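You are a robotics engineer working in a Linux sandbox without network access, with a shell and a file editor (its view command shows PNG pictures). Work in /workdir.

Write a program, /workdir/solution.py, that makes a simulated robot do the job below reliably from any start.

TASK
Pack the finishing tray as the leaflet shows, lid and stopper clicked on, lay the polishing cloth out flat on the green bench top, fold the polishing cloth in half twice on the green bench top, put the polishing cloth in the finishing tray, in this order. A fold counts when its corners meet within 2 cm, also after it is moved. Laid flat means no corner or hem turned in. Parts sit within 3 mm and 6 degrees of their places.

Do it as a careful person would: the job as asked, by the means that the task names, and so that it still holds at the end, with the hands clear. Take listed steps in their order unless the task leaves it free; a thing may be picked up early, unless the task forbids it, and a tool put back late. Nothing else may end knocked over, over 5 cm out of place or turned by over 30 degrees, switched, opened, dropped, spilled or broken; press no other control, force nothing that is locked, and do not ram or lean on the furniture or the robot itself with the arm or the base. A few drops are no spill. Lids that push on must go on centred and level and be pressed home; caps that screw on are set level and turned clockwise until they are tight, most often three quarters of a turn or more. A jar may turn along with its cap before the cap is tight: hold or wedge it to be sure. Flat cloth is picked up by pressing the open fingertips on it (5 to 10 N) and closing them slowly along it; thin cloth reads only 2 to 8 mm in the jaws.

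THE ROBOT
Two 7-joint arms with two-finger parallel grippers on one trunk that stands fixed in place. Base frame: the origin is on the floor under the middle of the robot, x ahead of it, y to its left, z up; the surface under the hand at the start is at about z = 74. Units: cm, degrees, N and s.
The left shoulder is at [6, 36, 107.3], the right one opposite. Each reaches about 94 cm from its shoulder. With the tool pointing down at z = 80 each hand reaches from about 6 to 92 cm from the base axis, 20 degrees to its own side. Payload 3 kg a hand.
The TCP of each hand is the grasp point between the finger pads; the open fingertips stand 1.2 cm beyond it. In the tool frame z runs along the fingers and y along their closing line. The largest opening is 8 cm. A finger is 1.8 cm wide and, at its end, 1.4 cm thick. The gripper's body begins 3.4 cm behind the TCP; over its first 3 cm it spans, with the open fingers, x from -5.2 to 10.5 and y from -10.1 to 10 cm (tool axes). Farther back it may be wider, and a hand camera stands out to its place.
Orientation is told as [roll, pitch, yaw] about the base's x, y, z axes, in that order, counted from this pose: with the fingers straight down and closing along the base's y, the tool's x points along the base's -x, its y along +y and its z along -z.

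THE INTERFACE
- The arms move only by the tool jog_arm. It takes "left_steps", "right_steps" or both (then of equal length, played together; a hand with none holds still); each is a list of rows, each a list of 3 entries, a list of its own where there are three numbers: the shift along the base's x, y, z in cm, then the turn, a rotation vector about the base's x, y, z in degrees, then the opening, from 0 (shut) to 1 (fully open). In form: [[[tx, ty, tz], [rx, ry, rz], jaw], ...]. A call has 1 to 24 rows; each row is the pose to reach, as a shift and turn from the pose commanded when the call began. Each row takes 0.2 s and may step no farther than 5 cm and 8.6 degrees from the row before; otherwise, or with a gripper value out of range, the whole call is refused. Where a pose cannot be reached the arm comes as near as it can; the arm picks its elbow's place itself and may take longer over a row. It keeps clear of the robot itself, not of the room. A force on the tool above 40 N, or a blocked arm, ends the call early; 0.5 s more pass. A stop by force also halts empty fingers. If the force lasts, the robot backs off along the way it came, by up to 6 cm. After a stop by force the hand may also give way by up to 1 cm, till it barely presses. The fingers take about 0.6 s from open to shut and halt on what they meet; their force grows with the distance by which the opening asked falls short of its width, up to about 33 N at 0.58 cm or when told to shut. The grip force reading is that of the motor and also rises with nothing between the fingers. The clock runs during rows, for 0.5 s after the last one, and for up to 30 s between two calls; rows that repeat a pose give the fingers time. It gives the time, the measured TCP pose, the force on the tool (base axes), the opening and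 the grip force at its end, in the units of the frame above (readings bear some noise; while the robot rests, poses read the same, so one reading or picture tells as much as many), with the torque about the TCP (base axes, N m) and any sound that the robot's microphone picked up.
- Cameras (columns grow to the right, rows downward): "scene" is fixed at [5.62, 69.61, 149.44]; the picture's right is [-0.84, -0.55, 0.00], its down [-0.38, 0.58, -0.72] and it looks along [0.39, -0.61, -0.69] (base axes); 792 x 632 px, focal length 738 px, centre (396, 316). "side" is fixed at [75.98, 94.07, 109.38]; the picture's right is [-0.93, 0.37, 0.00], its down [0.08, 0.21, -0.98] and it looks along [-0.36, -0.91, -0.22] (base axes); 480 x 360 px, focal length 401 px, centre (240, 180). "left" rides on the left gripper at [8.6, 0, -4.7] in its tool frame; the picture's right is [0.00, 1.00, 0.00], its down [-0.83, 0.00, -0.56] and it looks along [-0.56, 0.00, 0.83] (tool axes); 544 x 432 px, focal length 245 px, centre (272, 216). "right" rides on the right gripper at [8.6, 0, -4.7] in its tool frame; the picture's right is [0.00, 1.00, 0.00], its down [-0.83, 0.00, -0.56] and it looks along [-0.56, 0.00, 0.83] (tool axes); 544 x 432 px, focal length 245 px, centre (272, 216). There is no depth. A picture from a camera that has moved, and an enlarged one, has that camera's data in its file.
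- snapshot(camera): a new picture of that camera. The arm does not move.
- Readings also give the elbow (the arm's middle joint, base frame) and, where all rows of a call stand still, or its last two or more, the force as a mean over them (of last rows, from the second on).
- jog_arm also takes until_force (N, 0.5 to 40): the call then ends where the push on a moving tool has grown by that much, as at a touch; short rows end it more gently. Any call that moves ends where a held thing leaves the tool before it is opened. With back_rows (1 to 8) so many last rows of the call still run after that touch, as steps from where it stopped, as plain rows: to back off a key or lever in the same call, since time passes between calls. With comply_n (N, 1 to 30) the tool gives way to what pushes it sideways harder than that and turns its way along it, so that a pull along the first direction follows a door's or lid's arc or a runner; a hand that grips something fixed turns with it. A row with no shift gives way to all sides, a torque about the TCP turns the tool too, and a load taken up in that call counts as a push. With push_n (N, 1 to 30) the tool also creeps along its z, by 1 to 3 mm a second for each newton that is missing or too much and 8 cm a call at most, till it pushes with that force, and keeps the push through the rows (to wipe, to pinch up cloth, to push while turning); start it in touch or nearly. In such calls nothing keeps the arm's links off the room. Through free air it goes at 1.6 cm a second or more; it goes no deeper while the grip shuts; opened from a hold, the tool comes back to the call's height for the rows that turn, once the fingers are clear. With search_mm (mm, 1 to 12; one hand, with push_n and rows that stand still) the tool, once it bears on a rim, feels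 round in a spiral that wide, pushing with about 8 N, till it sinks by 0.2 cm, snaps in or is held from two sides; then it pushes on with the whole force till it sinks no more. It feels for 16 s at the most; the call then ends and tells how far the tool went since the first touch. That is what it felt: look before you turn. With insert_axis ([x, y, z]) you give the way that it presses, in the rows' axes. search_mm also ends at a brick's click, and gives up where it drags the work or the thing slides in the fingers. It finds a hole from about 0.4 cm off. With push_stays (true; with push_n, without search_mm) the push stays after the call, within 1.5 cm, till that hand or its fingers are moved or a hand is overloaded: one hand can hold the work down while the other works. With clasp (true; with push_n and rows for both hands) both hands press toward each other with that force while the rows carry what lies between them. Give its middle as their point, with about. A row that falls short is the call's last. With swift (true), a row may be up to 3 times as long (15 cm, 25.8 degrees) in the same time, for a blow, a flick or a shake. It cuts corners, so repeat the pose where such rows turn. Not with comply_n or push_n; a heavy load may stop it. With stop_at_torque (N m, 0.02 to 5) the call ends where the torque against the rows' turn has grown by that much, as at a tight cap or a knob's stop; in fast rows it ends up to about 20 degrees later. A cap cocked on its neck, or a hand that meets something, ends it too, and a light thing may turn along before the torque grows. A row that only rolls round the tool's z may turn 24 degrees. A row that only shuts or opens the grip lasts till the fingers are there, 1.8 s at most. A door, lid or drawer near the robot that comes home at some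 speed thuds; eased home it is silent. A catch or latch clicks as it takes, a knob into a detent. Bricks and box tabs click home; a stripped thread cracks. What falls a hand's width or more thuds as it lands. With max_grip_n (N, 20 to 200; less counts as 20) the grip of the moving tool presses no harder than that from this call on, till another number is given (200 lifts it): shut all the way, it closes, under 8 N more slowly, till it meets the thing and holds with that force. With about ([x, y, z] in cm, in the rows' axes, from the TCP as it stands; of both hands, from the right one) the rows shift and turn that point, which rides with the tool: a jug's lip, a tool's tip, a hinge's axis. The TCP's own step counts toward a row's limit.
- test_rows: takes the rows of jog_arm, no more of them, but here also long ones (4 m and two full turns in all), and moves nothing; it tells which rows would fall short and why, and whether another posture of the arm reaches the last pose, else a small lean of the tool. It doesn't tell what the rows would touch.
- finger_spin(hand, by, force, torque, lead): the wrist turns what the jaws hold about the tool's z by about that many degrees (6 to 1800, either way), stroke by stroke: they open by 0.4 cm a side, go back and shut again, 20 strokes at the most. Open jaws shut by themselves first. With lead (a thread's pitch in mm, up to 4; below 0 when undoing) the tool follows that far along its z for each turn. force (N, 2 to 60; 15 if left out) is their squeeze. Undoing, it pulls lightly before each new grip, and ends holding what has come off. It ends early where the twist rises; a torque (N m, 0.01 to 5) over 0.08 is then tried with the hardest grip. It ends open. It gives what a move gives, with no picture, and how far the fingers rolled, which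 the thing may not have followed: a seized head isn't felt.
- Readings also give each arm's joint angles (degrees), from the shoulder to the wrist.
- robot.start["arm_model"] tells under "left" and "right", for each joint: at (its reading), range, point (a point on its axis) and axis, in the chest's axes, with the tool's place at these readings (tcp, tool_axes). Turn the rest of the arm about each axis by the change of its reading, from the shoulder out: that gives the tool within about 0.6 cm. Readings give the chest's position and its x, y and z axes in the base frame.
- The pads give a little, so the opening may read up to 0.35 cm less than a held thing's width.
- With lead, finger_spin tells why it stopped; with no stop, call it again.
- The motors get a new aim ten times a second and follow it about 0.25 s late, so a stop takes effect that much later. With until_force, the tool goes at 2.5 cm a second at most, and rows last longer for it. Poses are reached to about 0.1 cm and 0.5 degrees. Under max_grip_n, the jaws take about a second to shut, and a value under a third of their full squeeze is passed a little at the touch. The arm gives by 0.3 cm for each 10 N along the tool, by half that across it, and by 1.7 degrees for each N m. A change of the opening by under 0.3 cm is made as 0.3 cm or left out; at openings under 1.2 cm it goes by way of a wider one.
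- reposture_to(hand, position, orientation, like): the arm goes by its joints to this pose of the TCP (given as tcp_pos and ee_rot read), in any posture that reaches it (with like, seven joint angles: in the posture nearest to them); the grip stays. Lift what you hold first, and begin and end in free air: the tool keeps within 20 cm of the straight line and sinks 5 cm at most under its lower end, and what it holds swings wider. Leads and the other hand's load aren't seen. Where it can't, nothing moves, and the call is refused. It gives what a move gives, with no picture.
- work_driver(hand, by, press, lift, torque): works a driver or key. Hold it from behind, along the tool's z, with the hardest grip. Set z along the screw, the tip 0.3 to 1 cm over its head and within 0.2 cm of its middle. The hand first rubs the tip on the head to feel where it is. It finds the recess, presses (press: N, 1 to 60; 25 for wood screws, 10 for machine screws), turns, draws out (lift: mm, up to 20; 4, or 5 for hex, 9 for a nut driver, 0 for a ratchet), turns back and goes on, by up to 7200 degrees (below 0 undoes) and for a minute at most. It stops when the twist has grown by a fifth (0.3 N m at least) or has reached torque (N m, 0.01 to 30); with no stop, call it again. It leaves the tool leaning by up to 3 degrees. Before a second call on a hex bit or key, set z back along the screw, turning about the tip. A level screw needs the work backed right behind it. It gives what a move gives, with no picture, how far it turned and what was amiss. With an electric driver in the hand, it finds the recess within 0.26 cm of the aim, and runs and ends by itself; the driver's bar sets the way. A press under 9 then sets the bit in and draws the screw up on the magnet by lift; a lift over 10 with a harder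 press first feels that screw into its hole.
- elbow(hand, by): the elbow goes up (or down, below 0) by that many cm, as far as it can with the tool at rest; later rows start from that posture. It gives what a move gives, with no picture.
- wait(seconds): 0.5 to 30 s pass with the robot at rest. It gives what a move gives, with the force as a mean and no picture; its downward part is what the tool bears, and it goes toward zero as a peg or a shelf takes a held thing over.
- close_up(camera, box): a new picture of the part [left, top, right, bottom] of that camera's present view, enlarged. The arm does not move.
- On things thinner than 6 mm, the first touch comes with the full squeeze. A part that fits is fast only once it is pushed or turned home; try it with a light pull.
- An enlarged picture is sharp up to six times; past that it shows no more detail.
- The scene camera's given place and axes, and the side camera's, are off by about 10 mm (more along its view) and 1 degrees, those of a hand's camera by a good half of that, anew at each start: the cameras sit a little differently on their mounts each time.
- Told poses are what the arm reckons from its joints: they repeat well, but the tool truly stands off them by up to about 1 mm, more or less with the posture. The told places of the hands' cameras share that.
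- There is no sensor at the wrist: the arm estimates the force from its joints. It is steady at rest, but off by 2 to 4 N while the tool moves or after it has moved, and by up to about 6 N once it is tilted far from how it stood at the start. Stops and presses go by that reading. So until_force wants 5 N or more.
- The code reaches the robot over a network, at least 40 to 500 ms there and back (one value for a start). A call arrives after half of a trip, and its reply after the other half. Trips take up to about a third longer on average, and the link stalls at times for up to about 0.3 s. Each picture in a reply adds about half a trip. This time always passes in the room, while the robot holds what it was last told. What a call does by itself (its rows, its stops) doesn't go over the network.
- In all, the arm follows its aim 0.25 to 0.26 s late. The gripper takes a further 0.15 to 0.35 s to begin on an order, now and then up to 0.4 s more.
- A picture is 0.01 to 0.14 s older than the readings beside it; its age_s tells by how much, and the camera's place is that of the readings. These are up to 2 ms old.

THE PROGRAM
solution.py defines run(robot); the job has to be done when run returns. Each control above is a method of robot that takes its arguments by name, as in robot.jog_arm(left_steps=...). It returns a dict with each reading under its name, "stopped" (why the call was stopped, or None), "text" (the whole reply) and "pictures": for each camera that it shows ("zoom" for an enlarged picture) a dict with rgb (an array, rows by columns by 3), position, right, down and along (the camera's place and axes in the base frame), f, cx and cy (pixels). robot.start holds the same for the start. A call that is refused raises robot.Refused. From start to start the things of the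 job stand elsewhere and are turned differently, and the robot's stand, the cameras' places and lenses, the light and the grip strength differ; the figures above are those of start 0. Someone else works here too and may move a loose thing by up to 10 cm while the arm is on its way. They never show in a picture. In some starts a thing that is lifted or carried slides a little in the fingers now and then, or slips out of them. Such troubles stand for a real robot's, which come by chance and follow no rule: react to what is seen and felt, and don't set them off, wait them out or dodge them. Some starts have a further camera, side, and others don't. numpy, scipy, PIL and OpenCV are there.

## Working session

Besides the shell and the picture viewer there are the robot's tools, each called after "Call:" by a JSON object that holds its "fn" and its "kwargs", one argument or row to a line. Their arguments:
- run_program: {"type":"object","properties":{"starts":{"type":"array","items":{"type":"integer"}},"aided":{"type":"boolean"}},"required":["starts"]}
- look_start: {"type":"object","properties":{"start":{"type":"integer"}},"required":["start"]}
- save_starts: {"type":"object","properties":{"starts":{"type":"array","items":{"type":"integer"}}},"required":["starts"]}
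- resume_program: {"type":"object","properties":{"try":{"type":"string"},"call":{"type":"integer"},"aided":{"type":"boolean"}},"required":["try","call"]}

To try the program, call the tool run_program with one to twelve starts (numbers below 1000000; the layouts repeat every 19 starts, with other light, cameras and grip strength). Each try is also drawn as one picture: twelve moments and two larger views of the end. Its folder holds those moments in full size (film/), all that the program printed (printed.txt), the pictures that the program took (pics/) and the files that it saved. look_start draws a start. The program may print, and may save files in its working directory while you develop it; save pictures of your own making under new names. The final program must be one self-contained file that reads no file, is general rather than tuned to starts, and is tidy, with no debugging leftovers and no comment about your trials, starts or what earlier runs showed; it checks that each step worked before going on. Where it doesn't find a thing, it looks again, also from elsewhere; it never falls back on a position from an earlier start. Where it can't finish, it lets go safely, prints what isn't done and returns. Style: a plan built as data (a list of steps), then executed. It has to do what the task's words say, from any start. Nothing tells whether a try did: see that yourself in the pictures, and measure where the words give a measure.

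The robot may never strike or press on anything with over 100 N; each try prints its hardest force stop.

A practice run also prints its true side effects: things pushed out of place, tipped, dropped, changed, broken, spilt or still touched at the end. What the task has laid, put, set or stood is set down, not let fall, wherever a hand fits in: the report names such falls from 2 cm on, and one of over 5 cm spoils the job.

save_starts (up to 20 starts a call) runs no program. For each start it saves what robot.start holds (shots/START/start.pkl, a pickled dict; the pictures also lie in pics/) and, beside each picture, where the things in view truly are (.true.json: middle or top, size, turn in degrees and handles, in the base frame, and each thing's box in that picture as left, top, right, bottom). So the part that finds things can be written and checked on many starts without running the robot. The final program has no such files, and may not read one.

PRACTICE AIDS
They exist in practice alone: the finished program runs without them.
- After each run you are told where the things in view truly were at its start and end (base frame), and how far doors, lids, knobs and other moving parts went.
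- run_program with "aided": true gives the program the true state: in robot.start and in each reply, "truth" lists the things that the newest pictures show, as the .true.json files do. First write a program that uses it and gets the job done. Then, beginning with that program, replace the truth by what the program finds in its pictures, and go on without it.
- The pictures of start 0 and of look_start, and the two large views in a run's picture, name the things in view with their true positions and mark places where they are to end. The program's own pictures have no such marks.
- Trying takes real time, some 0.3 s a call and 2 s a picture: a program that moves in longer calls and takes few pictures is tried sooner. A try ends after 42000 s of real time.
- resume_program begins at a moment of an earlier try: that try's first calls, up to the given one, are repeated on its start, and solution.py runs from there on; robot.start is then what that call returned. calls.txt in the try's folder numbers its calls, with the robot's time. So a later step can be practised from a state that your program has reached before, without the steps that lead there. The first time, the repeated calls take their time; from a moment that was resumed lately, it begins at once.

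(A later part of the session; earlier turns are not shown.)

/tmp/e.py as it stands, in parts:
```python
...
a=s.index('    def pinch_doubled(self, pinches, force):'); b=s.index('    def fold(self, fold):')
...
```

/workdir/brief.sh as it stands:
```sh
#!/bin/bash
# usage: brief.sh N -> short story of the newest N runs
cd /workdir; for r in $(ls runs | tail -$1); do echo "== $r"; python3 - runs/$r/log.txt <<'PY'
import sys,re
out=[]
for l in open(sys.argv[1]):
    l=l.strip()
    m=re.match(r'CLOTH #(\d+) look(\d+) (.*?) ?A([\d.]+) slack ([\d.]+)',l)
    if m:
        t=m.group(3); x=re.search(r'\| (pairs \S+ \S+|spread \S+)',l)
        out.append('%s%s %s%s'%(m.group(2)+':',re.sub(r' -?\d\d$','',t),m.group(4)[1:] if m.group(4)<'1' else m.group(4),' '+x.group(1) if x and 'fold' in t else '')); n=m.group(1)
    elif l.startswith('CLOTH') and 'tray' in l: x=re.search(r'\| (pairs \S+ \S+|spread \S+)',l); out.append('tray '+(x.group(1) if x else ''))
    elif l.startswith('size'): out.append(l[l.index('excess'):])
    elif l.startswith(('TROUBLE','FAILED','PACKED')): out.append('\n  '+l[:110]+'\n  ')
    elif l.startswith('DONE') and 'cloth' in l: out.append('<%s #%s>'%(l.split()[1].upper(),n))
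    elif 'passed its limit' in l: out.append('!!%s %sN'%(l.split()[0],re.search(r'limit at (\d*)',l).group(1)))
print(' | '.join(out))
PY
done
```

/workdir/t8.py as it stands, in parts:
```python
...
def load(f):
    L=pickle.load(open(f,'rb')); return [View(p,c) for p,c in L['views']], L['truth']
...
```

```bash
cd /workdir && ./brief.sh 10; for s in 10 13 16 18; do echo == $s; grep -E "pinched|regripped|TROUBLE" runs/179_start$s/log.txt | cut -c1-100 | tr '\n' ';'; echo; done
```

```text
== 179_start10

  PACKED True 189
   | 1: .22 | 2:trail .34 | 3:away .49 | 4:toward .86 | 5:smooth .96 | 6:ear 2 .98 | <LAY #296> | 7:fold .51 pairs 0.3 0.4 | excess [-0.01  0.28] | <FOLD #316> | 8:fold .24 spread 1.0 | excess [ 0.1 -0.4] | <FOLD #346> | tray spread 1.0 | tray spread 0.8 | excess [-0.18  0.4 ] | <PUT #346>
== 179_start11

  TROUBLE pack the wax tin the wax tin left the fingers
   | 
  TROUBLE pack the bottle stopper the bottle stopper slid in the fingers
   | 
  TROUBLE let go the bottle stopper left the fingers
   | 
  TROUBLE pack the bottle stopper no hand fits round the bottle stopper
   | 
  TROUBLE pack the bottle stopper no hand fits round the bottle stopper
   | 
  TROUBLE pack the bottle stopper no hand fits round the bottle stopper
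   | 
  TROUBLE pack the bottle stopper no hand fits round the bottle stopper
   | 
  TROUBLE pack the bottle stopper no hand fits round the bottle stopper
   | 
  TROUBLE pack the bottle stopper no hand fits round the bottle stopper
   | 
  TROUBLE pack the bottle stopper no hand fits round the bottle stopper
   | 
  TROUBLE pack the bottle stopper no hand fits round the bottle stopper
   | 
  TROUBLE pack the bottle stopper no hand fits round the bottle stopper
   | 
  PACKED False 210
  
== 179_start12

  FAILED ValueError('zero-size array to reduction operation minimum which has no identity')
  
== 179_start13

  TROUBLE pack the teak oil bottle the teak oil bottle left the fingers
   | 
  PACKED True 213
   | 1: .22 | 2:trail .18 | 3:toward -3 .32 | 4:toward .34 | 5:toward .36 | 6:away .95 | 7:smooth .96 | 8:smooth .98 | 9:smooth .98 | 10:smooth .98 | 11:smooth .98 | 12:smooth .98 | 13:smooth .97 | 14:away .99 | <LAY #465> | 15:fold .51 pairs 0.4 1.0 | excess [0.07 0.27] | <FOLD #485> | 
  TROUBLE fold the cloth in half again the crease could not be pinched up
   | tray pairs 0.2 1.0 | 16: .43 | 17:toward .78 | 18:away .94 | 19:away 1.00 | <LAY #598> | 20:fold .50 pairs 0.5 0.6 | excess [-0.05  0.02] | <FOLD #618> | 
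  TROUBLE fold the cloth in half again the crease could not be pinched up
  
== 179_start14

  FAILED ValueError('zero-size array to reduction operation minimum which has no identity')
  
== 179_start15

  FAILED ValueError('zero-size array to reduction operation minimum which has no identity')
  
== 179_start16

  PACKED True 176
   | 1: .20 | 2:trail .33 | 3:away .85 | 4:smooth .82 | 5:away .99 | <LAY #269> | 6:fold .51 pairs 0.7 0.9 | excess [-0.18  0.27] | <FOLD #290> | 7:fold .25 spread 1.5 | excess [ 0.32 -0.15] | <FOLD #326> | tray spread 1.5 | tray spread 0.5 | excess [0.14 0.38] | <PUT #326>
== 179_start17

  TROUBLE pack the wax tin the wax tin slid in the fingers
   | 
  TROUBLE pack the cork rubbing block the cork rubbing block left the fingers
   | 
  TROUBLE pack the cork rubbing block no hand fits round the cork rubbing block
   | 
  TROUBLE pack the cork rubbing block no hand fits round the cork rubbing block
   | 
  TROUBLE pack the cork rubbing block no hand fits round the cork rubbing block
   | 
  TROUBLE pack the cork rubbing block no hand fits round the cork rubbing block
   | 
  TROUBLE pack the cork rubbing block no hand fits round the cork rubbing block
   | 
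  TROUBLE pack the cork rubbing block no hand fits round the cork rubbing block
   | 
  TROUBLE pack the cork rubbing block no hand fits round the cork rubbing block
   | 
  TROUBLE pack the cork rubbing block no hand fits round the cork rubbing block
   | 
  TROUBLE pack the cork rubbing block no hand fits round the cork rubbing block
   | 
  PACKED False 303
  
== 179_start18

  PACKED True 176
   | 1: .20 | 2:trail .34 | 3:miss .36 | 4:toward .34 | 5:away .38 | 6:toward .40 | 7:trail .20 | 8:miss .21 | 9:away .45 | 10:toward .69 | 11:toward .83 | 12:smooth .96 | 13:smooth .98 | 14:smooth .97 | 15:ear 1 .97 | 16:away 1.00 | 17:smooth 1.00 | 18:smooth 1.00 | 19:ear 0 .98 | 20:smooth .99 | 21:ear 0 .98 | 22:smooth .99 | 23:away 1.00 | 24:ear 1 .98 | 25:smooth .99 | 26:smooth .99 | <LAY #652> | 27:fold .51 pairs 0.2 1.2 | excess [0.07 0.28] | <FOLD #672> | 28:fold .25 spread 1.2 | excess [ 0.05 -0.09] | <FOLD #703> | tray spread 1.2 | tray spread 1.2 | excess [0.07 0.4 ] | <PUT #703>
== 179_start9

  TROUBLE pack the bottle stopper the bottle stopper left the fingers
   | 
  FAILED ValueError('zero-size array to reduction operation minimum which has no identity')
  
== 10
pinched 0.4;pinched 0.22 0.2;pinched 0.22 0.2;pinched 0.2 0.2;pinched 0.25 0.42;regripped 0.25 0.41;pinched 0.47;
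== 13
TROUBLE pack the teak oil bottle the teak oil bottle left the fingers;pinched 0.31;pinched 0.27 0.2;pinched 0.23 0.2;pinched 0.2 0.16;pinched 0.2 0.2;pinched 0.2 0.2;pinched 0.2 0.2;pinched 0.23 0.2;pinched 0.23 0.2;pinched 0.23 0.2;TROUBLE fold the cloth in half again the crease could not be pinched up;pinched 0.2 0.2;pinched 0.2 0.2;pinched 0.2 0.2;pinched 0.2 0.2;pinched 0.0 0.51;TROUBLE fold the cloth in half again the crease could not be pinched up;
== 16
pinched 0.19;pinched 0.19 0.18;pinched 0.19 0.21;pinched 0.19 0.19;pinched 0.26 0.22;pinched 0.26 0.35;regripped 0.26 0.37;pinched 0.46;
== 18
pinched 0.2;pinched 0.38 0.0;pinched 0.17 0.2;pinched 0.22 0.23;pinched 0.28 0.24;pinched 0.24;pinched 0.0 0.25;pinched 0.2 0.23;pinched 0.2 0.2;pinched 0.2 0.22;pinched 0.2 0.2;pinched 0.2 0.2;pinched 0.2 0.2;pinched 0.38 0.43;regripped 0.38 0.54;pinched 0.28;
```

View /workdir/runs/179_start11/film.png

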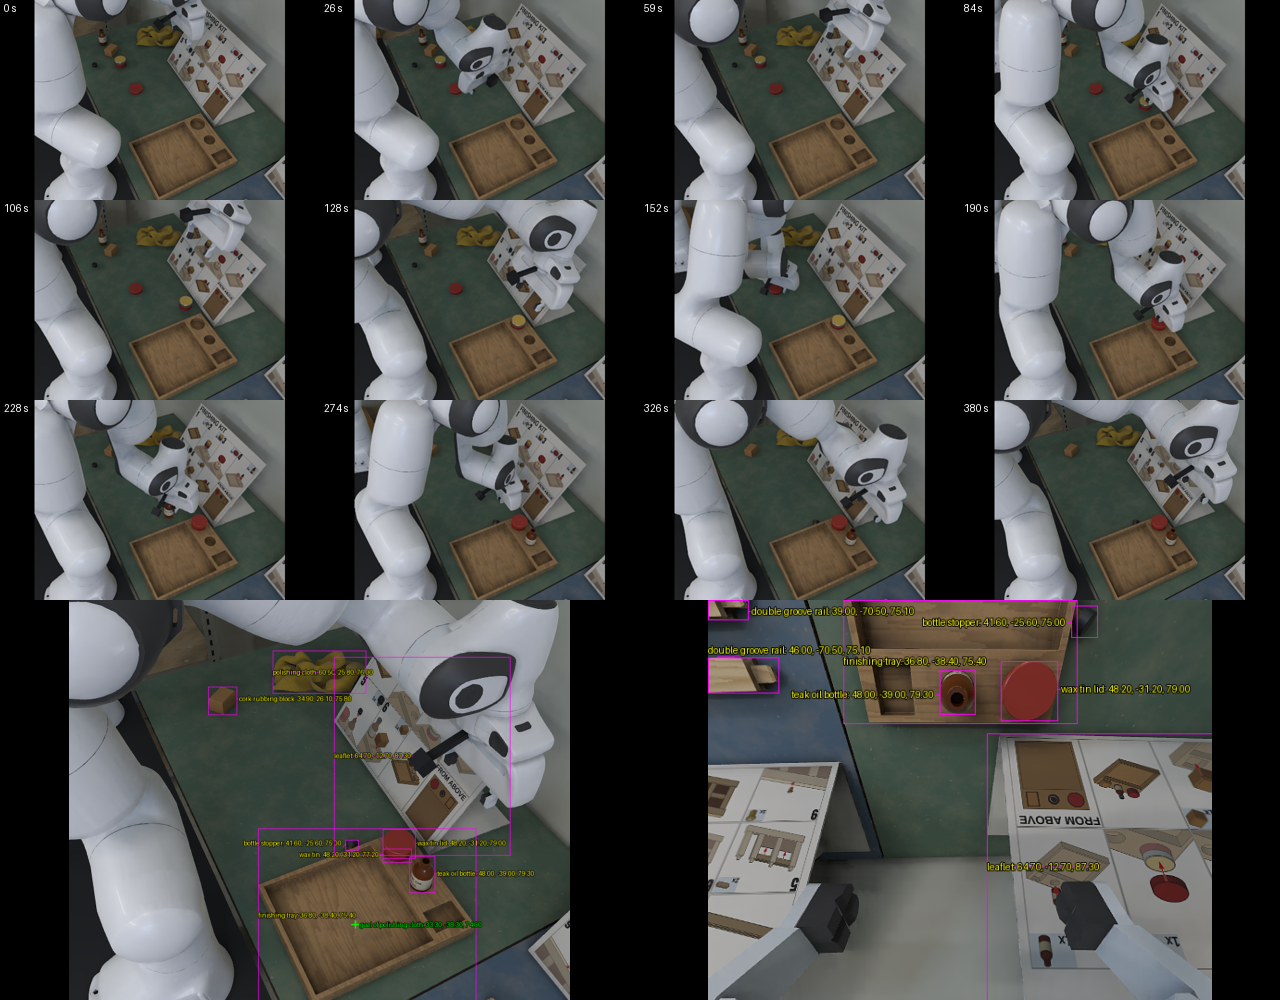

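```bash
cd /workdir && cat src/d_parts.py
```

```text
# ---------------------------------------------------------------- the kit's parts

def ring(radius, z, centre=(0.0, 0.0)):
    angles = np.linspace(0, 2 * np.pi, 48, endpoint=False)
    return np.column_stack([centre[0] + radius * np.cos(angles), centre[1] + radius * np.sin(angles),
                            np.full(48, float(z))])


def frame(length, width, z, centre=(0.0, 0.0)):
    return np.array([[centre[0] + a * length / 2, centre[1] + b * width / 2, z]
                     for a, b in ((1, 1), (-1, 1), (-1, -1), (1, -1))], float)


def solid(*loops):
    return np.concatenate(loops)


def drum(radius, low, high):
    return solid(ring(radius, low), ring(radius, high))


@dataclass(frozen=True, eq=False)
class Part:
    """Heights count from the part's foot.

    grip and head are (width, height) of the places to hold it by when it stands and when it has fallen.
    Each outline is a point set whose hull shows as an edge; each paint is one whose hull has these colours
    (none for bare metal).
    A patch (colours, height, inner radius, outer radius, weight) is a ring that tells the part from afar.
    """
    name: str
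    height: float
    radius: float
    grip: tuple
    outlines: tuple
    paints: tuple
    patches: tuple
    round: bool = True
    head: tuple = None
    tilts: tuple = (0,)

    @property
    def hull(self):
        return solid(*self.outlines, *(points for _, points in self.paints))


TIN = Part("wax tin", 4.0, 2.6, (5.2, 3.2), (ring(2.42, 4.0), drum(2.6, 0, 4.0)),
           ((("yellow",), ring(2.42, 4.0)), (("red",), drum(2.6, 0.9, 2.9)),
            ((), drum(2.6, 0, 0.9)), ((), drum(2.6, 2.9, 4.0))),
           (((("yellow",), 4.0, 0.0, 2.1, 1.0), (("yellow",), 4.0, 2.9, 3.6, -1.0)),
            ((("red",), 3.6, 0.0, 0.9, 1.3), (("red",), 3.6, 1.9, 2.8, -1.2))),
           head=(5.2, 2.0), tilts=(0, 90))
LID = Part("wax tin lid", 1.3, 2.9, (5.8, 1.45), (drum(2.9, 0, 1.2),),
           ((("red",), drum(2.9, 0, 1.2)),),
           (((("red",), 1.0, 0.0, 2.6, 1.0), (("red",), 1.0, 3.9, 4.6, -1.0)),))
BOTTLE = Part("teak oil bottle", 8.2, 1.85, (3.7, 5.15), (ring(0.65, 8.2), ring(1.0, 8.2), drum(1.85, 0, 5.4)),
              ((("brown", "white"), solid(drum(1.85, 0, 5.4), ring(1.0, 6.8))), (("brown", "black"), drum(1.0, 6.8, 8.2))),
              (((("brown",), 6.0, 0.0, 1.2, 0.6), (("brown", "white"), 1.0, 0.0, 1.5, 0.2),
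                (("brown", "black"), 7.9, 0.0, 0.8, 0.2), (("brown",), 6.0, 3.4, 4.2, -1.0)),
               ((("brown", "white"), 1.9, 0.0, 1.7, 0.45), (("brown",), 1.9, 0.0, 4.0, 1.0),
                (("brown", "white"), 1.9, 5.2, 6.0, -1.5))),
              head=(2.0, 7.7), tilts=(0, 90))
STOPPER = Part("bottle stopper", 2.4, 1.2, (2.4, 2.3), (drum(1.2, 1.2, 2.3),),
               ((("black",), drum(1.2, 1.2, 2.35)), (("tan",), drum(0.63, 0, 1.2))),
               (((("black",), 2.0, 0.0, 1.0, 1.0), (("black",), 2.0, 2.0, 2.8, -1.5)),
                ((("black", "tan"), 1.2, 0.0, 1.0, 0.25), (("black",), 1.2, 0.0, 1.3, 1.0),
                 (("black",), 1.2, 2.1, 2.7, -1.5)),
                ((("tan",), 2.0, 0.0, 0.4, 0.5), (("black",), 1.2, 0.6, 1.2, 1.0), (("black", "tan"), 1.2, 2.3, 2.9, -1.5))),
               head=(2.4, 1.8), tilts=(0, 65, 90, 180))
BLOCK = Part("cork rubbing block", 3.6, 3.4, (5.6, 3.2), (solid(frame(4.0, 5.6, 0), frame(4.0, 5.6, 3.6)),),
             ((("tan",), solid(frame(4.0, 5.6, 0), frame(4.0, 5.6, 3.6))),),
             (((("tan",), 3.4, 0.0, 1.9, 0.5), (("tan",), 0.2, 0.0, 1.9, 0.5), (("tan",), 1.8, 4.8, 5.6, -1.0)),),
             round=False)
PARTS = (TIN, LID, BOTTLE, STOPPER, BLOCK)

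TRAY_SIZE = (30.0, 23.0)
TRAY_HEIGHT = 2.8
BAY_SIDE = 21.4
BAY_FLOOR = 0.6
POCKET_FLOOR = 1.2
CLOTH_BAY = (-3.5, 0.0)
POCKETS = {TIN: (11.1, 7.6), BOTTLE: (11.1, -0.2), BLOCK: (11.1, -7.6)}
CAP_SEATS = {LID: (TIN, 3.15), STOPPER: (BOTTLE, 7.0)}
TRAY_OUTLINES = (frame(*TRAY_SIZE, TRAY_HEIGHT), frame(BAY_SIDE, BAY_SIDE, TRAY_HEIGHT, CLOTH_BAY),
                 ring(2.72, TRAY_HEIGHT, POCKETS[TIN]), ring(1.97, TRAY_HEIGHT, POCKETS[BOTTLE]),
                 frame(5.8, 4.2, TRAY_HEIGHT, POCKETS[BLOCK]))


@dataclass
class Place:
    """Where a thing is: the middle of its foot, its turn, and its tilt toward the way it is turned."""
    foot: np.ndarray
    yaw: float = 0.0
    tilt: float = 0.0
    score: float = 0.0

    @property
    def axes(self):
        return turn(UP, self.yaw) @ turn(LEFTWARD, self.tilt)

    def point(self, xy=(0.0, 0.0), z=0.0):
        return self.foot + self.axes @ at(xy, z)


def resting(part, ground, yaw=0.0, tilt=0.0):
    """The place of the part when it rests with its middle over this point."""
    place = Place(np.zeros(3), yaw, tilt)
    lowest = (part.hull @ place.axes[2]).min()
    return Place(ground - at(place.point(z=part.height / 2), lowest), yaw, tilt)


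class Edges:
    """Scores how well outlines fall on the edges of a picture."""

    def __init__(self, view, blur):
        self.view = view
        smooth = np.log(cv2.GaussianBlur(view.rgb.astype(np.float32), (0, 0), blur) + 20)
        self.slopes = [cv2.Sobel(smooth, cv2.CV_32F, *order, scale=blur / 8) for order in ((1, 0), (0, 1))]

    def trace(self, outlines, foot, axes, spacing=0.25):
        """Points along the outlines, and the picture's normals at them."""
        points, normals = [], []
        for outline in outlines:
            world = foot + outline @ axes.T
            hull = world[cv2.convexHull(self.view.project(world).astype(np.float32), returnPoints=False).ravel()]
            hull = np.vstack([hull, hull[:1]])
            run = np.r_[0, np.cumsum(np.linalg.norm(np.diff(hull, axis=0), axis=1))]
            stops = np.arange(spacing / 2, run[-1], spacing)
            along = np.column_stack([np.interp(stops, run, hull[:, k]) for k in range(3)])
            pixels = self.view.project(along)
            tangent = np.roll(pixels, -1, 0) - np.roll(pixels, 1, 0)
            points.append(along)
            normals.append(tangent[:, ::-1] * [1, -1] / (np.linalg.norm(tangent, axis=1, keepdims=True) + 1e-9))
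        return np.concatenate(points), np.concatenate(normals)

    def score(self, points, normals):
        gx, gy = (self.view.sample(slope, points) for slope in self.slopes)
        across = gx * normals[:, :1] + gy * normals[:, 1:]
        return np.sqrt(np.linalg.norm(across, axis=-1)).mean(-1)


def refine(view, outlines, guess, reach, spin=0.0):
    """The place near the guess, shifted and spun on the level, at which the outlines fall on edges."""
    middle = solid(*outlines).mean(0)
    outlines = [outline - middle for outline in outlines]
    pivot = guess.foot + guess.axes @ middle
    per_cm = view.f / max((pivot - view.pos) @ view.axes[:, 2], 1.0)
    size = np.linalg.norm(solid(*outlines), axis=1).max()
    cell, turned = reach / 7, 0.0
    while True:
        edges = Edges(view, max(0.9, 0.6 * cell * per_cm))
        steps = np.stack(np.meshgrid(*[np.arange(-7, 8) * cell] * 2, 0.0), -1).reshape(-1, 3)
        notch = np.degrees(1.5 * cell / size)
        best = (-1.0,)
        for angle in np.arange(-np.ceil(spin / notch), np.ceil(spin / notch) + 1) * notch:
            points, normals = edges.trace(outlines, pivot, turn(UP, turned + angle) @ guess.axes)
            scores = edges.score(points + steps[:, None], normals)
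            best = max(best, (scores.max(), angle, int(scores.argmax())))
        pivot, turned = pivot + steps[best[2]], turned + best[1]
        if cell < 0.02:
            return Place(pivot - turn(UP, turned) @ guess.axes @ middle, guess.yaw + turned, guess.tilt, best[0])
        cell, spin = cell / 3.5, min(spin, 1.5 * notch)


def overlap(view, seen, scale, part, place):
    """For each pixel, how well the part's colours match the seen ones with the part's middle shifted there."""
    middle = view.project(place.point(z=part.height / 2))
    hulls = [(view.project(place.foot + points @ place.axes.T) - middle) * scale for _, points in part.paints]
    half = int(np.abs(solid(*hulls)).max()) + 7
    eye = (view.pos - place.foot) @ place.axes[:, 2]
    labels = np.zeros((2 * half + 1,) * 2, np.uint8)
    for k in np.argsort([-abs(points[:, 2].mean() - eye) for _, points in part.paints]):
        corners = cv2.convexHull(np.round(16 * (hulls[k] + half)).astype(np.int32))
        cv2.fillConvexPoly(labels, corners, int(k) + 1 if part.paints[k][0] else 0, shift=4)
    near = ndimage.binary_dilation(labels, iterations=6)
    common = stray = 0.0
    for k, layer in enumerate(seen):
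        elsewhere = near & ((labels == 0) | (part is STOPPER) & (labels != k + 1))
        common = common + cv2.filter2D(layer, -1, (labels == k + 1).astype(np.float32), borderType=cv2.BORDER_CONSTANT)
        stray = stray + cv2.filter2D(layer, -1, elsewhere.astype(np.float32), borderType=cv2.BORDER_CONSTANT)
    return common / (np.count_nonzero(labels) + stray + 1e-6)


def silhouette(view, points, place):
    """The mask of the picture that the hull of these points of a part covers."""
    inside = np.zeros(view.rgb.shape[:2], np.uint8)
    cv2.fillConvexPoly(inside, cv2.convexHull(view.project(place.foot + points @ place.axes.T).astype(np.int32)), 1)
    return inside > 0


def painted_share(view, part, place):
    """How much of the part's first paint shows its colours in the picture."""
    (names, points), masks = part.paints[0], colours(view)
    return np.any([masks[name] for name in names], 0)[silhouette(view, points, place)].mean()


def edge_grain(view):
    """The direction of the edge at each pixel as a complex number, whatever its sign and contrast."""
    gx, gy = Edges(view, 1.3).slopes
    grain = ((gx + 1j * gy) ** 2).sum(-1)
    return grain / (np.abs(grain) + 1e-3)


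def recognise(view, part, ground, reach=3.0):
    """The part's exact place and attitude near this point of the ground, or None."""
    scale = min(1.0, 9 * np.linalg.norm(view.pos - ground) / view.f)
    masks = colours(view)
    seen = [cv2.resize(np.any([masks[n] for n in names], 0).astype(np.float32), None, fx=scale, fy=scale,
                       interpolation=cv2.INTER_AREA) for names, _ in part.paints if names]
    pixels = (np.moveaxis(np.indices(seen[0].shape)[::-1], 0, -1) + 0.5) / scale - 0.5
    attitudes = [(yaw, tilt) for tilt in part.tilts
                 for yaw in (range(0, 360, 15) if tilt % 180 else [0] if part.round else range(0, 180, 10))]
    best = Place(ground)
    for span in (reach, 1.0):
        found = []
        for yaw, tilt in attitudes:
            place = resting(part, ground, yaw, tilt)
            spots = view.on_plane(pixels, place.point(z=part.height / 2)[2])[..., :2]
            score = overlap(view, seen, scale, part, place) * (np.linalg.norm(spots - ground[:2], axis=-1) < span)
            found.append((score.max(), yaw, tilt, spots.reshape(-1, 2)[score.argmax()]))
        score, yaw, tilt, xy = max(found, key=lambda match: match[0])
        ground = at(xy, ground[2])
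        best = resting(part, ground, yaw, tilt)
    if score < 0.4:
        return None
    outlines = part.outlines + ((part.paints[1][1],) if best.tilt else ())
    best = refine(view, outlines, best, 0.6, 0.0 if part.round and best.tilt % 180 == 0 else 15.0)
    return best if best.score > 0.15 else None


def clear_of_fingers(view):
    """The part of a hand camera's picture that the fingers cannot cover."""
    rows = (np.arange(view.rgb.shape[0]) - view.centre[1]) / view.f
    return np.repeat((rows < 0.27)[:, None], view.rgb.shape[1], 1)


def likeness(patches, views, grid, ground):
    """For each cell, how much the views look as if a part with these patches were there (about 0 to 1)."""
    total, count = np.zeros(grid.shape), np.zeros(grid.shape)
    for view in views:
        masks, score = colours(view), np.zeros(grid.shape)
        seen = np.ones(grid.shape, bool)
        for names, z, inner, outer, weight in patches:
            span = np.arange(-np.ceil(outer / grid.cell), np.ceil(outer / grid.cell) + 1) * grid.cell
            radius = np.hypot(*np.meshgrid(span, span))
            kernel = ((radius >= inner) & (radius <= outer)).astype(np.float32)
            points = ground + UP * z
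            layer = view.sample(np.any([masks[n] for n in names], 0).astype(np.float32), points)
            score += weight * cv2.filter2D(layer, -1, kernel / kernel.sum())
            if weight > 0:
                visible = view.sample(clear_of_fingers(view).astype(np.float32), points)
                seen &= cv2.filter2D(visible, -1, kernel / kernel.sum()) > 0.95
        total += score * seen
        count += seen
    return total / np.maximum(count, 1)


def spot(part, views, grid, ground, allowed):
    """The part's rough place among the allowed points of the ground, or None."""
    best = Place(None, score=0.5)
    for patches in part.patches:
        score = ndimage.gaussian_filter(likeness(patches, views, grid, ground), 0.25 / grid.cell) * allowed
        cell = np.unravel_index(np.argmax(score), score.shape)
        if best.score < min(score[cell] - 0.1 * (best.foot is not None), 0.65):
            best = Place(ground[cell], score=score[cell])
    return None if best.foot is None else best


def largest(mask):
    labels, count = ndimage.label(mask)
    return labels == 1 + np.argmax(np.bincount(labels.ravel())[1:]) if count else mask


def vote(views, grid, name, z):
    """The share of the views that see this colour at each cell."""
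    points = grid.points(z)
    seen = [view.sample(clear_of_fingers(view).astype(np.float32), points) for view in views]
    hits = [view.sample(colours(view)[name].astype(np.float32), points) for view in views]
    return sum(h * s for h, s in zip(hits, seen)) / np.maximum(sum(seen), 0.5)


def find_tray(views, grid):
    wood = vote(views, grid, "tan", BENCH_Z + TRAY_HEIGHT) > 0.4
    disc = np.ones((int(6 / grid.cell),) * 2, bool)
    wood = ndimage.binary_fill_holes(ndimage.binary_closing(wood, np.ones((3, 3))))
    labels, count = ndimage.label(ndimage.binary_opening(wood, disc))
    best = None
    for label in range(1, count + 1):
        centre, size, angle = cv2.minAreaRect(grid.world(np.argwhere(labels == label)).astype(np.float32))
        if np.abs(np.sort(size)[::-1] - TRAY_SIZE).max() > 4.5:
            continue
        yaw = wrap(angle + (90 if size[1] > size[0] else 0), 180)
        for view in views:
            for flip in (0, 180):
                place = refine(view, TRAY_OUTLINES, Place(at(centre, BENCH_Z), yaw + flip), 2.0, 3.0)
                best = place if best is None or place.score > best.score else best
    return best


def find_bench(views, grid):
    """The lowest and highest x and y of the green top."""
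    green = ndimage.binary_opening(vote(views, grid, "green", BENCH_Z) > 0.3, np.ones((5, 5)))
    cells = grid.world(np.argwhere(largest(green)))
    return np.percentile(cells, 0.1, 0), np.percentile(cells, 99.9, 0)


def find_leaflet(views, grid, bench):
    """The two ends of the line on which the leaflet's face stands on the bench."""
    xy = grid.points(BENCH_Z)[..., :2]
    on_bench = np.all((xy > bench[0] + 3) & (xy < bench[1] - 2), -1)
    paper = largest(ndimage.binary_opening((vote(views, grid, "white", BENCH_Z) > 0.5) & on_bench))
    columns = np.flatnonzero(paper.any(0))
    if len(columns) * grid.cell < 20:
        return None
    front = grid.world(np.column_stack([paper.argmax(0)[columns], columns]))
    line = optimize.least_squares(lambda p: np.polyval(p, front[:, 1]) - front[:, 0],
                                  [0.0, np.median(front[:, 0])], loss="cauchy", f_scale=0.3).x
    ys = front[np.abs(np.polyval(line, front[:, 1]) - front[:, 0]) < 1.0, 1]
    return np.array([[np.polyval(line, y), y] for y in (ys.min(), ys.max())])
```

```bash
cd /workdir && nproc; head -c 1500 exp/g3.py; echo; grep -lE "left the fingers" runs/*/log.txt | wc -l; for f in $(grep -lE "left the fingers|slid in" runs/*/log.txt); do echo == $f; grep -E -A40 "TROUBLE.*(left the fingers|slid in)" $f | grep -E "TROUBLE|measured" | sed -E 's/Place\(foot=array//; s/np.float(32|64)//g; s/([0-9]\.[0-9])[0-9]+/\1/g' | cut -c1-200 | head -8; done | tail -120
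```

```text
2
def run(robot):
    rig, site, pk = resume(robot, "006_start0")
    ch = Folder(site); o = ch.look("flat"); q = o.quad(); print(q)
    site.park("right"); h = "left"
    def trial(tag, xy, yaw, opening, force, rows=14, pitch=0):
        axes = tool(yaw, pitch); z = 74.1 + tip_height(axes)
        site.travel(h, at(xy, z + 0.8), axes, opening / 8, height=max(80, rig.pos(h)[2]))
        zero = rig.call("wait", seconds=0.5)[h + "_wrist_force"][2]
        shares = np.r_[[1] * 8, np.linspace(1, 0, rows + 1)[1:], 0, 0]
        rig.move(h, at(xy, z + 0.15), step=0.3)
        r = rig.call("jog_arm", left_steps=[[[0, 0, 0], [0, 0, 0], float(s * opening / 8)] for s in shares], push_n=max(1, force + zero))
        low = rig.pos(h)[2] - z; rig.jaw[h] = 0.0
        rig.move(h, rig.pos(h) + UP * 2.5, jaw=0.0, step=1.5); w = rig.width(h)
        rig.look(h); t = truth(rig, "polishing cloth")
        print(tag, "open %.1f F %.1f rows %d zero %.1f stretch %.0f: z %.2f w %.2f top %.1f" % (opening, force, rows, zero, stretch(h, at(xy, z), axes), low, w, t["top_z"] - 74), (r["stopped"] or "")[28:76])
        rig.move(h, at(xy, z + 0.05), step=1.0)
        rig.follow({h: [(None, None, s * opening / 8) for s in (0.3, 0.6, 1, 1.1)] + [(at(xy, 79), None, None)]}, step=1.5)
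    c = o.centre
    tests = [(4.2, 3, 14), (4.2, 2, 14), (3.2, 3, 10), (2.4, 3, 8), (1.8, 3, 6), (2.4, 6, 8), (3.2, 3, 4), (3.2, 3, 1), (4.2, 1, 14)]
    for k, (op, f, n) in enumerate(tests):
        trial("in", c + [(k // 3 - 1
14
== runs/038_start2/log.txt
TROUBLE the wax tin left the fingers
measured wax tin ([61.9, 35.5, 74.  ]), yaw=(0.0), tilt=0, score=(0.1)) {'centre': [67.4, -10.8, 76.6], 'yaw': -1.0, 'tilt': 90, 'foot_top_z': [73.0, 80.2]}
measured wax tin ([61.9, 35.5, 74.  ]), yaw=(0.0), tilt=0, score=(0.1)) {'centre': [67.4, -10.8, 76.6], 'yaw': -1.0, 'tilt': 90, 'foot_top_z': [73.0, 80.2]}
measured wax tin ([61.9, 35.5, 74.  ]), yaw=(0.0), tilt=0, score=(0.1)) {'centre': [67.4, -10.8, 76.6], 'yaw': -1.0, 'tilt': 90, 'foot_top_z': [73.0, 80.2]}
== runs/038_start3/log.txt
== runs/038_start4/log.txt
TROUBLE the wax tin left the fingers
TROUBLE no hand fits round the wax tin
TROUBLE no hand fits round the wax tin
TROUBLE no hand fits round the wax tin
== runs/038_start5/log.txt
TROUBLE the wax tin lid left the fingers
measured wax tin lid ([ 56.8, -12.5,  74.  ]), yaw=(0.0), tilt=0, score=(0.3)) {'centre': [56.8, -12.5, 74.6], 'yaw': 43.0, 'tilt': 0, 'foot_top_z': [74.0, 75.3]}
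== runs/041_start3/log.txt
TROUBLE the cork rubbing block left the fingers
== runs/065_start3/log.txt
TROUBLE pack the wax tin lid the wax tin lid left the fingers
measured wax tin lid ([45.2,  4.1, 74.  ]), yaw=(0.0), tilt=0, score=(0.4)) {'centre': [45.2, 4.2, 74.6], 'yaw': 6.0, 'tilt': 0, 'foot_top_z': [74.0, 75.3]}
measured teak oil bottle ([45.5, 40.6, 74.  ]), yaw=(0.0), tilt=0, score=(0.3)) {'centre': [45.6, 40.6, 78.1], 'yaw': 82.0, 'tilt': 0, 'foot_top_z': [74.0, 82.2]}
== runs/095_start11/log.txt
TROUBLE pack the wax tin the wax tin left the fingers
measured wax tin ([38.9,  6.  , 74.  ]), yaw=(0.0), tilt=0, score=(0.3)) {'centre': [38.9, 6.0, 76.0], 'yaw': 157.0, 'tilt': 0, 'foot_top_z': [74.0, 78.0]}
TROUBLE pack the wax tin the wax tin left the fingers
measured wax tin ([ 48.4, -21.9,  74.  ]), yaw=(0.0), tilt=0, score=(0.4)) {'centre': [48.4, -21.9, 76.0], 'yaw': 136.0, 'tilt': 0, 'foot_top_z': [74.0, 78.0]}
measured wax tin lid ([35.5, -1.7, 74.  ]), yaw=(0.0), tilt=0, score=(0.4)) {'centre': [35.6, -1.7, 74.6], 'yaw': 20.0, 'tilt': 0, 'foot_top_z': [74.0, 75.3]}
TROUBLE pack the cork rubbing block the cork rubbing block slid in the fingers
measured cork rubbing block ([39.9, -3.9 , 74.  ]), yaw=(160.2), tilt=0, score=(0.3)) {'centre': [40.0, -3.9, 75.8], 'yaw': 160.0, 'tilt': 0, 'foot_top_z': [74.0, 77.6]}
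TROUBLE pack the cork rubbing block the cork rubbing block left the fingers
== runs/095_start2/log.txt
TROUBLE pack the teak oil bottle the teak oil bottle left the fingers
TROUBLE pack the teak oil bottle the teak oil bottle is not in sight
TROUBLE pack the teak oil bottle the teak oil bottle is not in sight
== runs/134_start5/log.txt
TROUBLE pack the wax tin lid the wax tin lid left the fingers
measured wax tin lid ([ 54.2, -12.7,  74.  ]), yaw=(0.0), tilt=0, score=(0.4)) {'centre': [54.3, -12.8, 74.6], 'yaw': 46.0, 'tilt': 0, 'foot_top_z': [74.0, 75.3]}
TROUBLE pack the bottle stopper the bottle stopper left the fingers
measured bottle stopper ([55.7,  0.0, 75.2 ]), yaw=(282.6), tilt=90, score=(0.2)) {'centre': [56.0, -1.0, 75.2], 'yaw': -166.0, 'tilt': 90, 'foot_top_z': [73.7, 76.7]}
measured bottle stopper ([55.6,  0.1, 75.2 ]), yaw=(284.0), tilt=90, score=(0.3)) {'centre': [56.0, -1.0, 75.2], 'yaw': -166.0, 'tilt': 90, 'foot_top_z': [73.7, 76.7]}
measured bottle stopper ([55.6, -0.1, 74.5]), yaw=(284.4), tilt=65, score=(0.2)) {'centre': [56.0, -1.0, 75.2], 'yaw': -166.0, 'tilt': 90, 'foot_top_z': [73.7, 76.7]}
measured bottle stopper ([46.7, -3.5, 75.2 ]), yaw=(339.6), tilt=90, score=(0.3)) {'centre': [47.9, -3.9, 75.2], 'yaw': -110.0, 'tilt': 90, 'foot_top_z': [73.7, 76.6]}
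TROUBLE pack the bottle stopper the bottle stopper left the fingers
== runs/134_start6/log.txt
TROUBLE pack the bottle stopper the bottle stopper left the fingers
TROUBLE pack the bottle stopper the right hand cannot reach [ 80. -54.  86.]
measured bottle stopper None {'centre': [44.1, -10.3, 75.2], 'yaw': 95.0, 'tilt': 180, 'foot_top_z': [74.0, 76.4]}
measured bottle stopper ([ 44.0, -10.3,  76.3]), yaw=(0.0), tilt=180, score=(0.4)) {'centre': [44.1, -10.3, 75.2], 'yaw': 95.0, 'tilt': 180, 'foot_top_z': [74.0, 76.4]}
== runs/179_start11/log.txt
TROUBLE pack the wax tin the wax tin left the fingers
measured wax tin ([ 49.6 , -19.4,  74.  ]), yaw=(0.0), tilt=0, score=(0.4)) {'centre': [49.5, -19.5, 76.0], 'yaw': 133.0, 'tilt': 0, 'foot_top_z': [74.0, 78.0]}
measured wax tin lid ([35.6 , -1.7, 74.  ]), yaw=(0.0), tilt=0, score=(0.4)) {'centre': [35.6, -1.7, 74.6], 'yaw': 20.0, 'tilt': 0, 'foot_top_z': [74.0, 75.3]}
TROUBLE pack the bottle stopper the bottle stopper slid in the fingers
TROUBLE let go the bottle stopper left the fingers
measured bottle stopper ([ 40.9, -26.4,  74.5]), yaw=(53.6), tilt=65, score=(0.2)) {'centre': [41.6, -25.6, 75.0], 'yaw': -23.0, 'tilt': 60, 'foot_top_z': [73.1, 77.0]}
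TROUBLE pack the bottle stopper no hand fits round the bottle stopper
TROUBLE pack the bottle stopper no hand fits round the bottle stopper
== runs/179_start13/log.txt
TROUBLE pack the teak oil bottle the teak oil bottle left the fingers
measured teak oil bottle ([ 59.6, -31.3,  74.  ]), yaw=(0.0), tilt=0, score=(0.3)) {'centre': [59.7, -31.3, 78.1], 'yaw': 63.0, 'tilt': 0, 'foot_top_z': [74.0, 82.2]}
measured bottle stopper ([43.2, -2.0, 74.  ]), yaw=(0.0), tilt=0, score=(0.4)) {'centre': [43.3, -2.0, 75.2], 'yaw': -146.0, 'tilt': 0, 'foot_top_z': [74.0, 76.4]}
== runs/179_start17/log.txt
TROUBLE pack the wax tin the wax tin slid in the fingers
measured wax tin ([48.3, -4.0, 74.  ]), yaw=(0.0), tilt=0, score=(0.3)) {'centre': [48.4, -4.1, 76.0], 'yaw': -53.0, 'tilt': 0, 'foot_top_z': [74.0, 78.0]}
measured wax tin lid ([53.0, 13.8, 74.  ]), yaw=(0.0), tilt=0, score=(0.4)) {'centre': [53.1, 13.9, 74.6], 'yaw': 95.0, 'tilt': 0, 'foot_top_z': [74.0, 75.3]}
TROUBLE pack the cork rubbing block the cork rubbing block left the fingers
TROUBLE pack the cork rubbing block no hand fits round the cork rubbing block
TROUBLE pack the cork rubbing block no hand fits round the cork rubbing block
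TROUBLE pack the cork rubbing block no hand fits round the cork rubbing block
== runs/179_start9/log.txt
TROUBLE pack the bottle stopper the bottle stopper left the fingers
measured bottle stopper ([38.6, 14.9, 76.3]), yaw=(0.0), tilt=180, score=(0.4)) {'centre': [38.6, 14.8, 75.2], 'yaw': 33.0, 'tilt': 180, 'foot_top_z': [74.0, 76.4]}
```

```bash
cd /workdir && grep -n -B14 -A6 "TROUBLE let go" runs/179_start11/log.txt | cut -c1-220; echo; grep -n -B10 -A1 -m2 "TROUBLE" runs/179_start17/log.txt | cut -c1-220 | tail -13
```

```text
126-#140  t=254 (3s) r [52.01, -39.02, 93.53] [0, 0, -1] w7.99 F[0.7, 0.3, 0.3] e0  
127-tray Place(foot=array([ 36.87, -38.56,  74.  ]), yaw=np.float64(-1.1952694974465277), tilt=0.0, score=np.float64(0.21191903797918563))
128-#143  t=259 (3s) r [26.65, 22.36, 85.49] [0, 0, 51] w7.99 F[0.7, 0.1, 1.2] e7  
129-measured bottle stopper Place(foot=array([24.41, 19.51, 74.  ]), yaw=np.float64(0.0), tilt=0, score=np.float64(0.4543727866945372)) {'centre': [24.4, 19.5, 75.2], 'yaw': -44.0, 'tilt': 0, 'foot_top_z': [74.0, 76.4]}
130-#145  t=261 (1s) r [24.5, 19.52, 79.07] [0, 0, 52] w4.39 F[0.6, -0.1, 1.1] e8  
131-#147  t=263 (1s) r [24.45, 19.52, 76.31] [0, 0, 52] w4.39 F[-0.4, 1.3, 0.7] e8  
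132-#148  t=265 (1s) r [24.45, 19.52, 76.32] [0, 0, 52] w2.26 F[-0.4, 1.2, 0.8] e8  
133-inhand taken bottle stopper [ 0.03 -0.12 -0.  ] tilt 0 w 2.26
134-#150  t=268 (4s) r [38.1, -4.47, 77.73] [0, 0, 29] w2.26 F[-1.3, 0.9, 0.0] e5  
135-#151  t=272 (4s) r [50.98, -24.21, 83.36] [0, 0, 10] w2.26 F[0.3, 0.5, -0.7] e3  
136-match bottle stopper 0.32
137-inhand held bottle stopper [-0.13 -0.11 -0.06] tilt 1 w 2.26
138-TROUBLE pack the bottle stopper the bottle stopper slid in the fingers
139-#153  t=274 (2s) r [47.75, -18.35, 78.92] [0, 0, 1] w0.00 F[0.1, -1.3, -0.1] e3 stopped in row 7 (right hand): the held thing left the tool; the commanded  
140:TROUBLE let go the bottle stopper left the fingers
141-#154  t=277 (2s) r [43.14, -38.61, 102.57] [0, 21, 0] w7.97 F[0.6, 2.2, -0.2] e-0  
142-view_tray [ 36.94 -38.49  74.  ] -1.5 0.45
143-#156  t=283 (3s) r [52.08, -39.02, 93.54] [0, 0, -2] w7.97 F[0.2, -0.2, 0.5] e-0  
144-tray Place(foot=array([ 36.87, -38.58,  74.  ]), yaw=np.float64(-1.3217465664500252), tilt=0.0, score=np.float64(0.21606145716546107))
145-sighted bottle stopper [0.02 0.62 0.  ] 0.22 0.07 {'centre': [41.6, -25.6, 75.0], 'yaw': -23.0, 'tilt': 60, 'foot_top_z': [73.1, 77.0]}
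146-#159  t=284 (1s) l [37.96, 58.05, 115.96] [0, 0, 0] w7.99 F[0.5, 0.7, -0.5] e9 r [52.08, -39.08, 102.01] [0, 0, -2] w7.97 F[0.2, 0.1, -0.6] e-0  

--
195-#208  t=391 (3s) r [43.92, 25.67, 86.68] [0, 0, -169] w8.01 F[-1.9, 0.5, 1.2] e11  
196-measured cork rubbing block Place(foot=array([47.81, 26.46, 74.  ]), yaw=np.float64(10.851712521036415), tilt=0, score=np.float64(0.3133862347210406)) {'centre': [47.9, 26.5, 75.8], 'yaw': 11.0, 'tilt': 0, 'foot_top_
197-#210  t=393 (1s) r [47.81, 26.55, 80.35] [0, 0, -169] w7.59 F[-1.6, 1.2, 1.7] e9  
198-#212  t=395 (1s) r [47.81, 26.43, 77.11] [0, 0, -169] w7.59 F[-1.4, 0.9, 2.2] e9  
199-#213  t=397 (2s) r [47.81, 26.43, 77.11] [0, 0, -169] w5.52 F[-1.4, 1.3, 2.0] e9  
200-inhand taken cork rubbing block [ 0.09 -0.05 -0.  ] tilt 0 w 5.52
201-#215  t=403 (6s) r [42.92, -21.11, 81.36] [0, 0, 128] w5.52 F[0.3, 1.9, 2.7] e6  
202-match cork rubbing block 0.59
203-inhand held cork rubbing block [ 0.03 -0.06  0.05] tilt 0 w 5.52
204-#217  t=407 (3s) r [60.22, -43.71, 85.83] [0, 0, 93] w0.00 F[-0.7, 2.2, 1.3] e6 stopped in row 13 (right hand): the held thing left the tool; the commanded 
205:TROUBLE pack the cork rubbing block the cork rubbing block left the fingers
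206-DONE let go
```

```bash
cd /workdir && ls runs/179_start17/pics | grep -v json | tr '\n' ' ' | cut -c1-3000; python3 - <<'E'
import json,glob
f=sorted(glob.glob('/workdir/shots/0/pics/*scene*.true.json'))[0]
for t in json.load(open(f)): print(t)
E
```

```text
000_left.png 000_right.png 000_scene.png 000_side.png 003_left.png 004_right.png 007_left.png 008_right.png 011_left.png 012_right.png 014_left.png 015_right.png 017_left.png 018_right.png 021_left.png 022_right.png 025_left.png 026_right.png 028_left.png 029_right.png 034_left.png 035_right.png 038_left.png 039_right.png 043_right.png 046_right.png 047_zoom.png 051_zoom.png 054_zoom.png 059_left.png 060_right.png 062_left.png 063_right.png 067_zoom.png 070_zoom.png 073_left.png 082_zoom.png 085_zoom.png 088_right.png 091_right.png 098_right.png 101_right.png 102_zoom.png 104_zoom.png 106_zoom.png 110_right.png 112_right.png 114_right.png 121_right.png 124_right.png 125_zoom.png 127_right.png 129_right.png 130_zoom.png 133_zoom.png 135_zoom.png 138_right.png 141_right.png 143_right.png 154_right.png 156_right.png 158_zoom.png 160_right.png 162_right.png 163_zoom.png 167_zoom.png 169_zoom.png 172_left.png 181_zoom.png 183_zoom.png 186_right.png 188_right.png 190_right.png 197_right.png 199_right.png 200_zoom.png 203_right.png 205_right.png 206_zoom.png 208_zoom.png 210_zoom.png 214_right.png 216_right.png 218_right.png 230_right.png 232_right.png 233_zoom.png 235_right.png 238_right.png 239_zoom.png 241_zoom.png 243_zoom.png 245_zoom.png 248_right.png 251_right.png 254_right.png 256_right.png 257_zoom.png 264_left.png 265_right.png 267_left.png 268_right.png 270_left.png 271_right.png 273_left.png 274_right.png 277_right.png 280_right.png 281_zoom.png 286_right.png 288_right.png 289_zoom.png 295_right.png 297_right.png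 298_zoom.png 303_right.png 306_right.png 307_zoom.png 312_right.png 314_right.png 315_zoom.png 321_right.png 323_right.png 324_zoom.png 329_right.png 332_right.png 333_zoom.png 338_right.png 340_right.png 341_zoom.png 
time_s
things
```

```bash
cd /workdir && python3 - <<'E'
import cv2, numpy as np
P='runs/179_start17/pics/'
ims=[cv2.resize(cv2.imread(P+f),(544,432)) for f in ('243_zoom.png','245_zoom.png','254_right.png','256_right.png','051_zoom.png','104_zoom.png')]
cv2.imwrite('v/a.png',np.vstack([np.hstack(ims[:3]),np.hstack(ims[3:])]))
E
```

```text
(no output)
```

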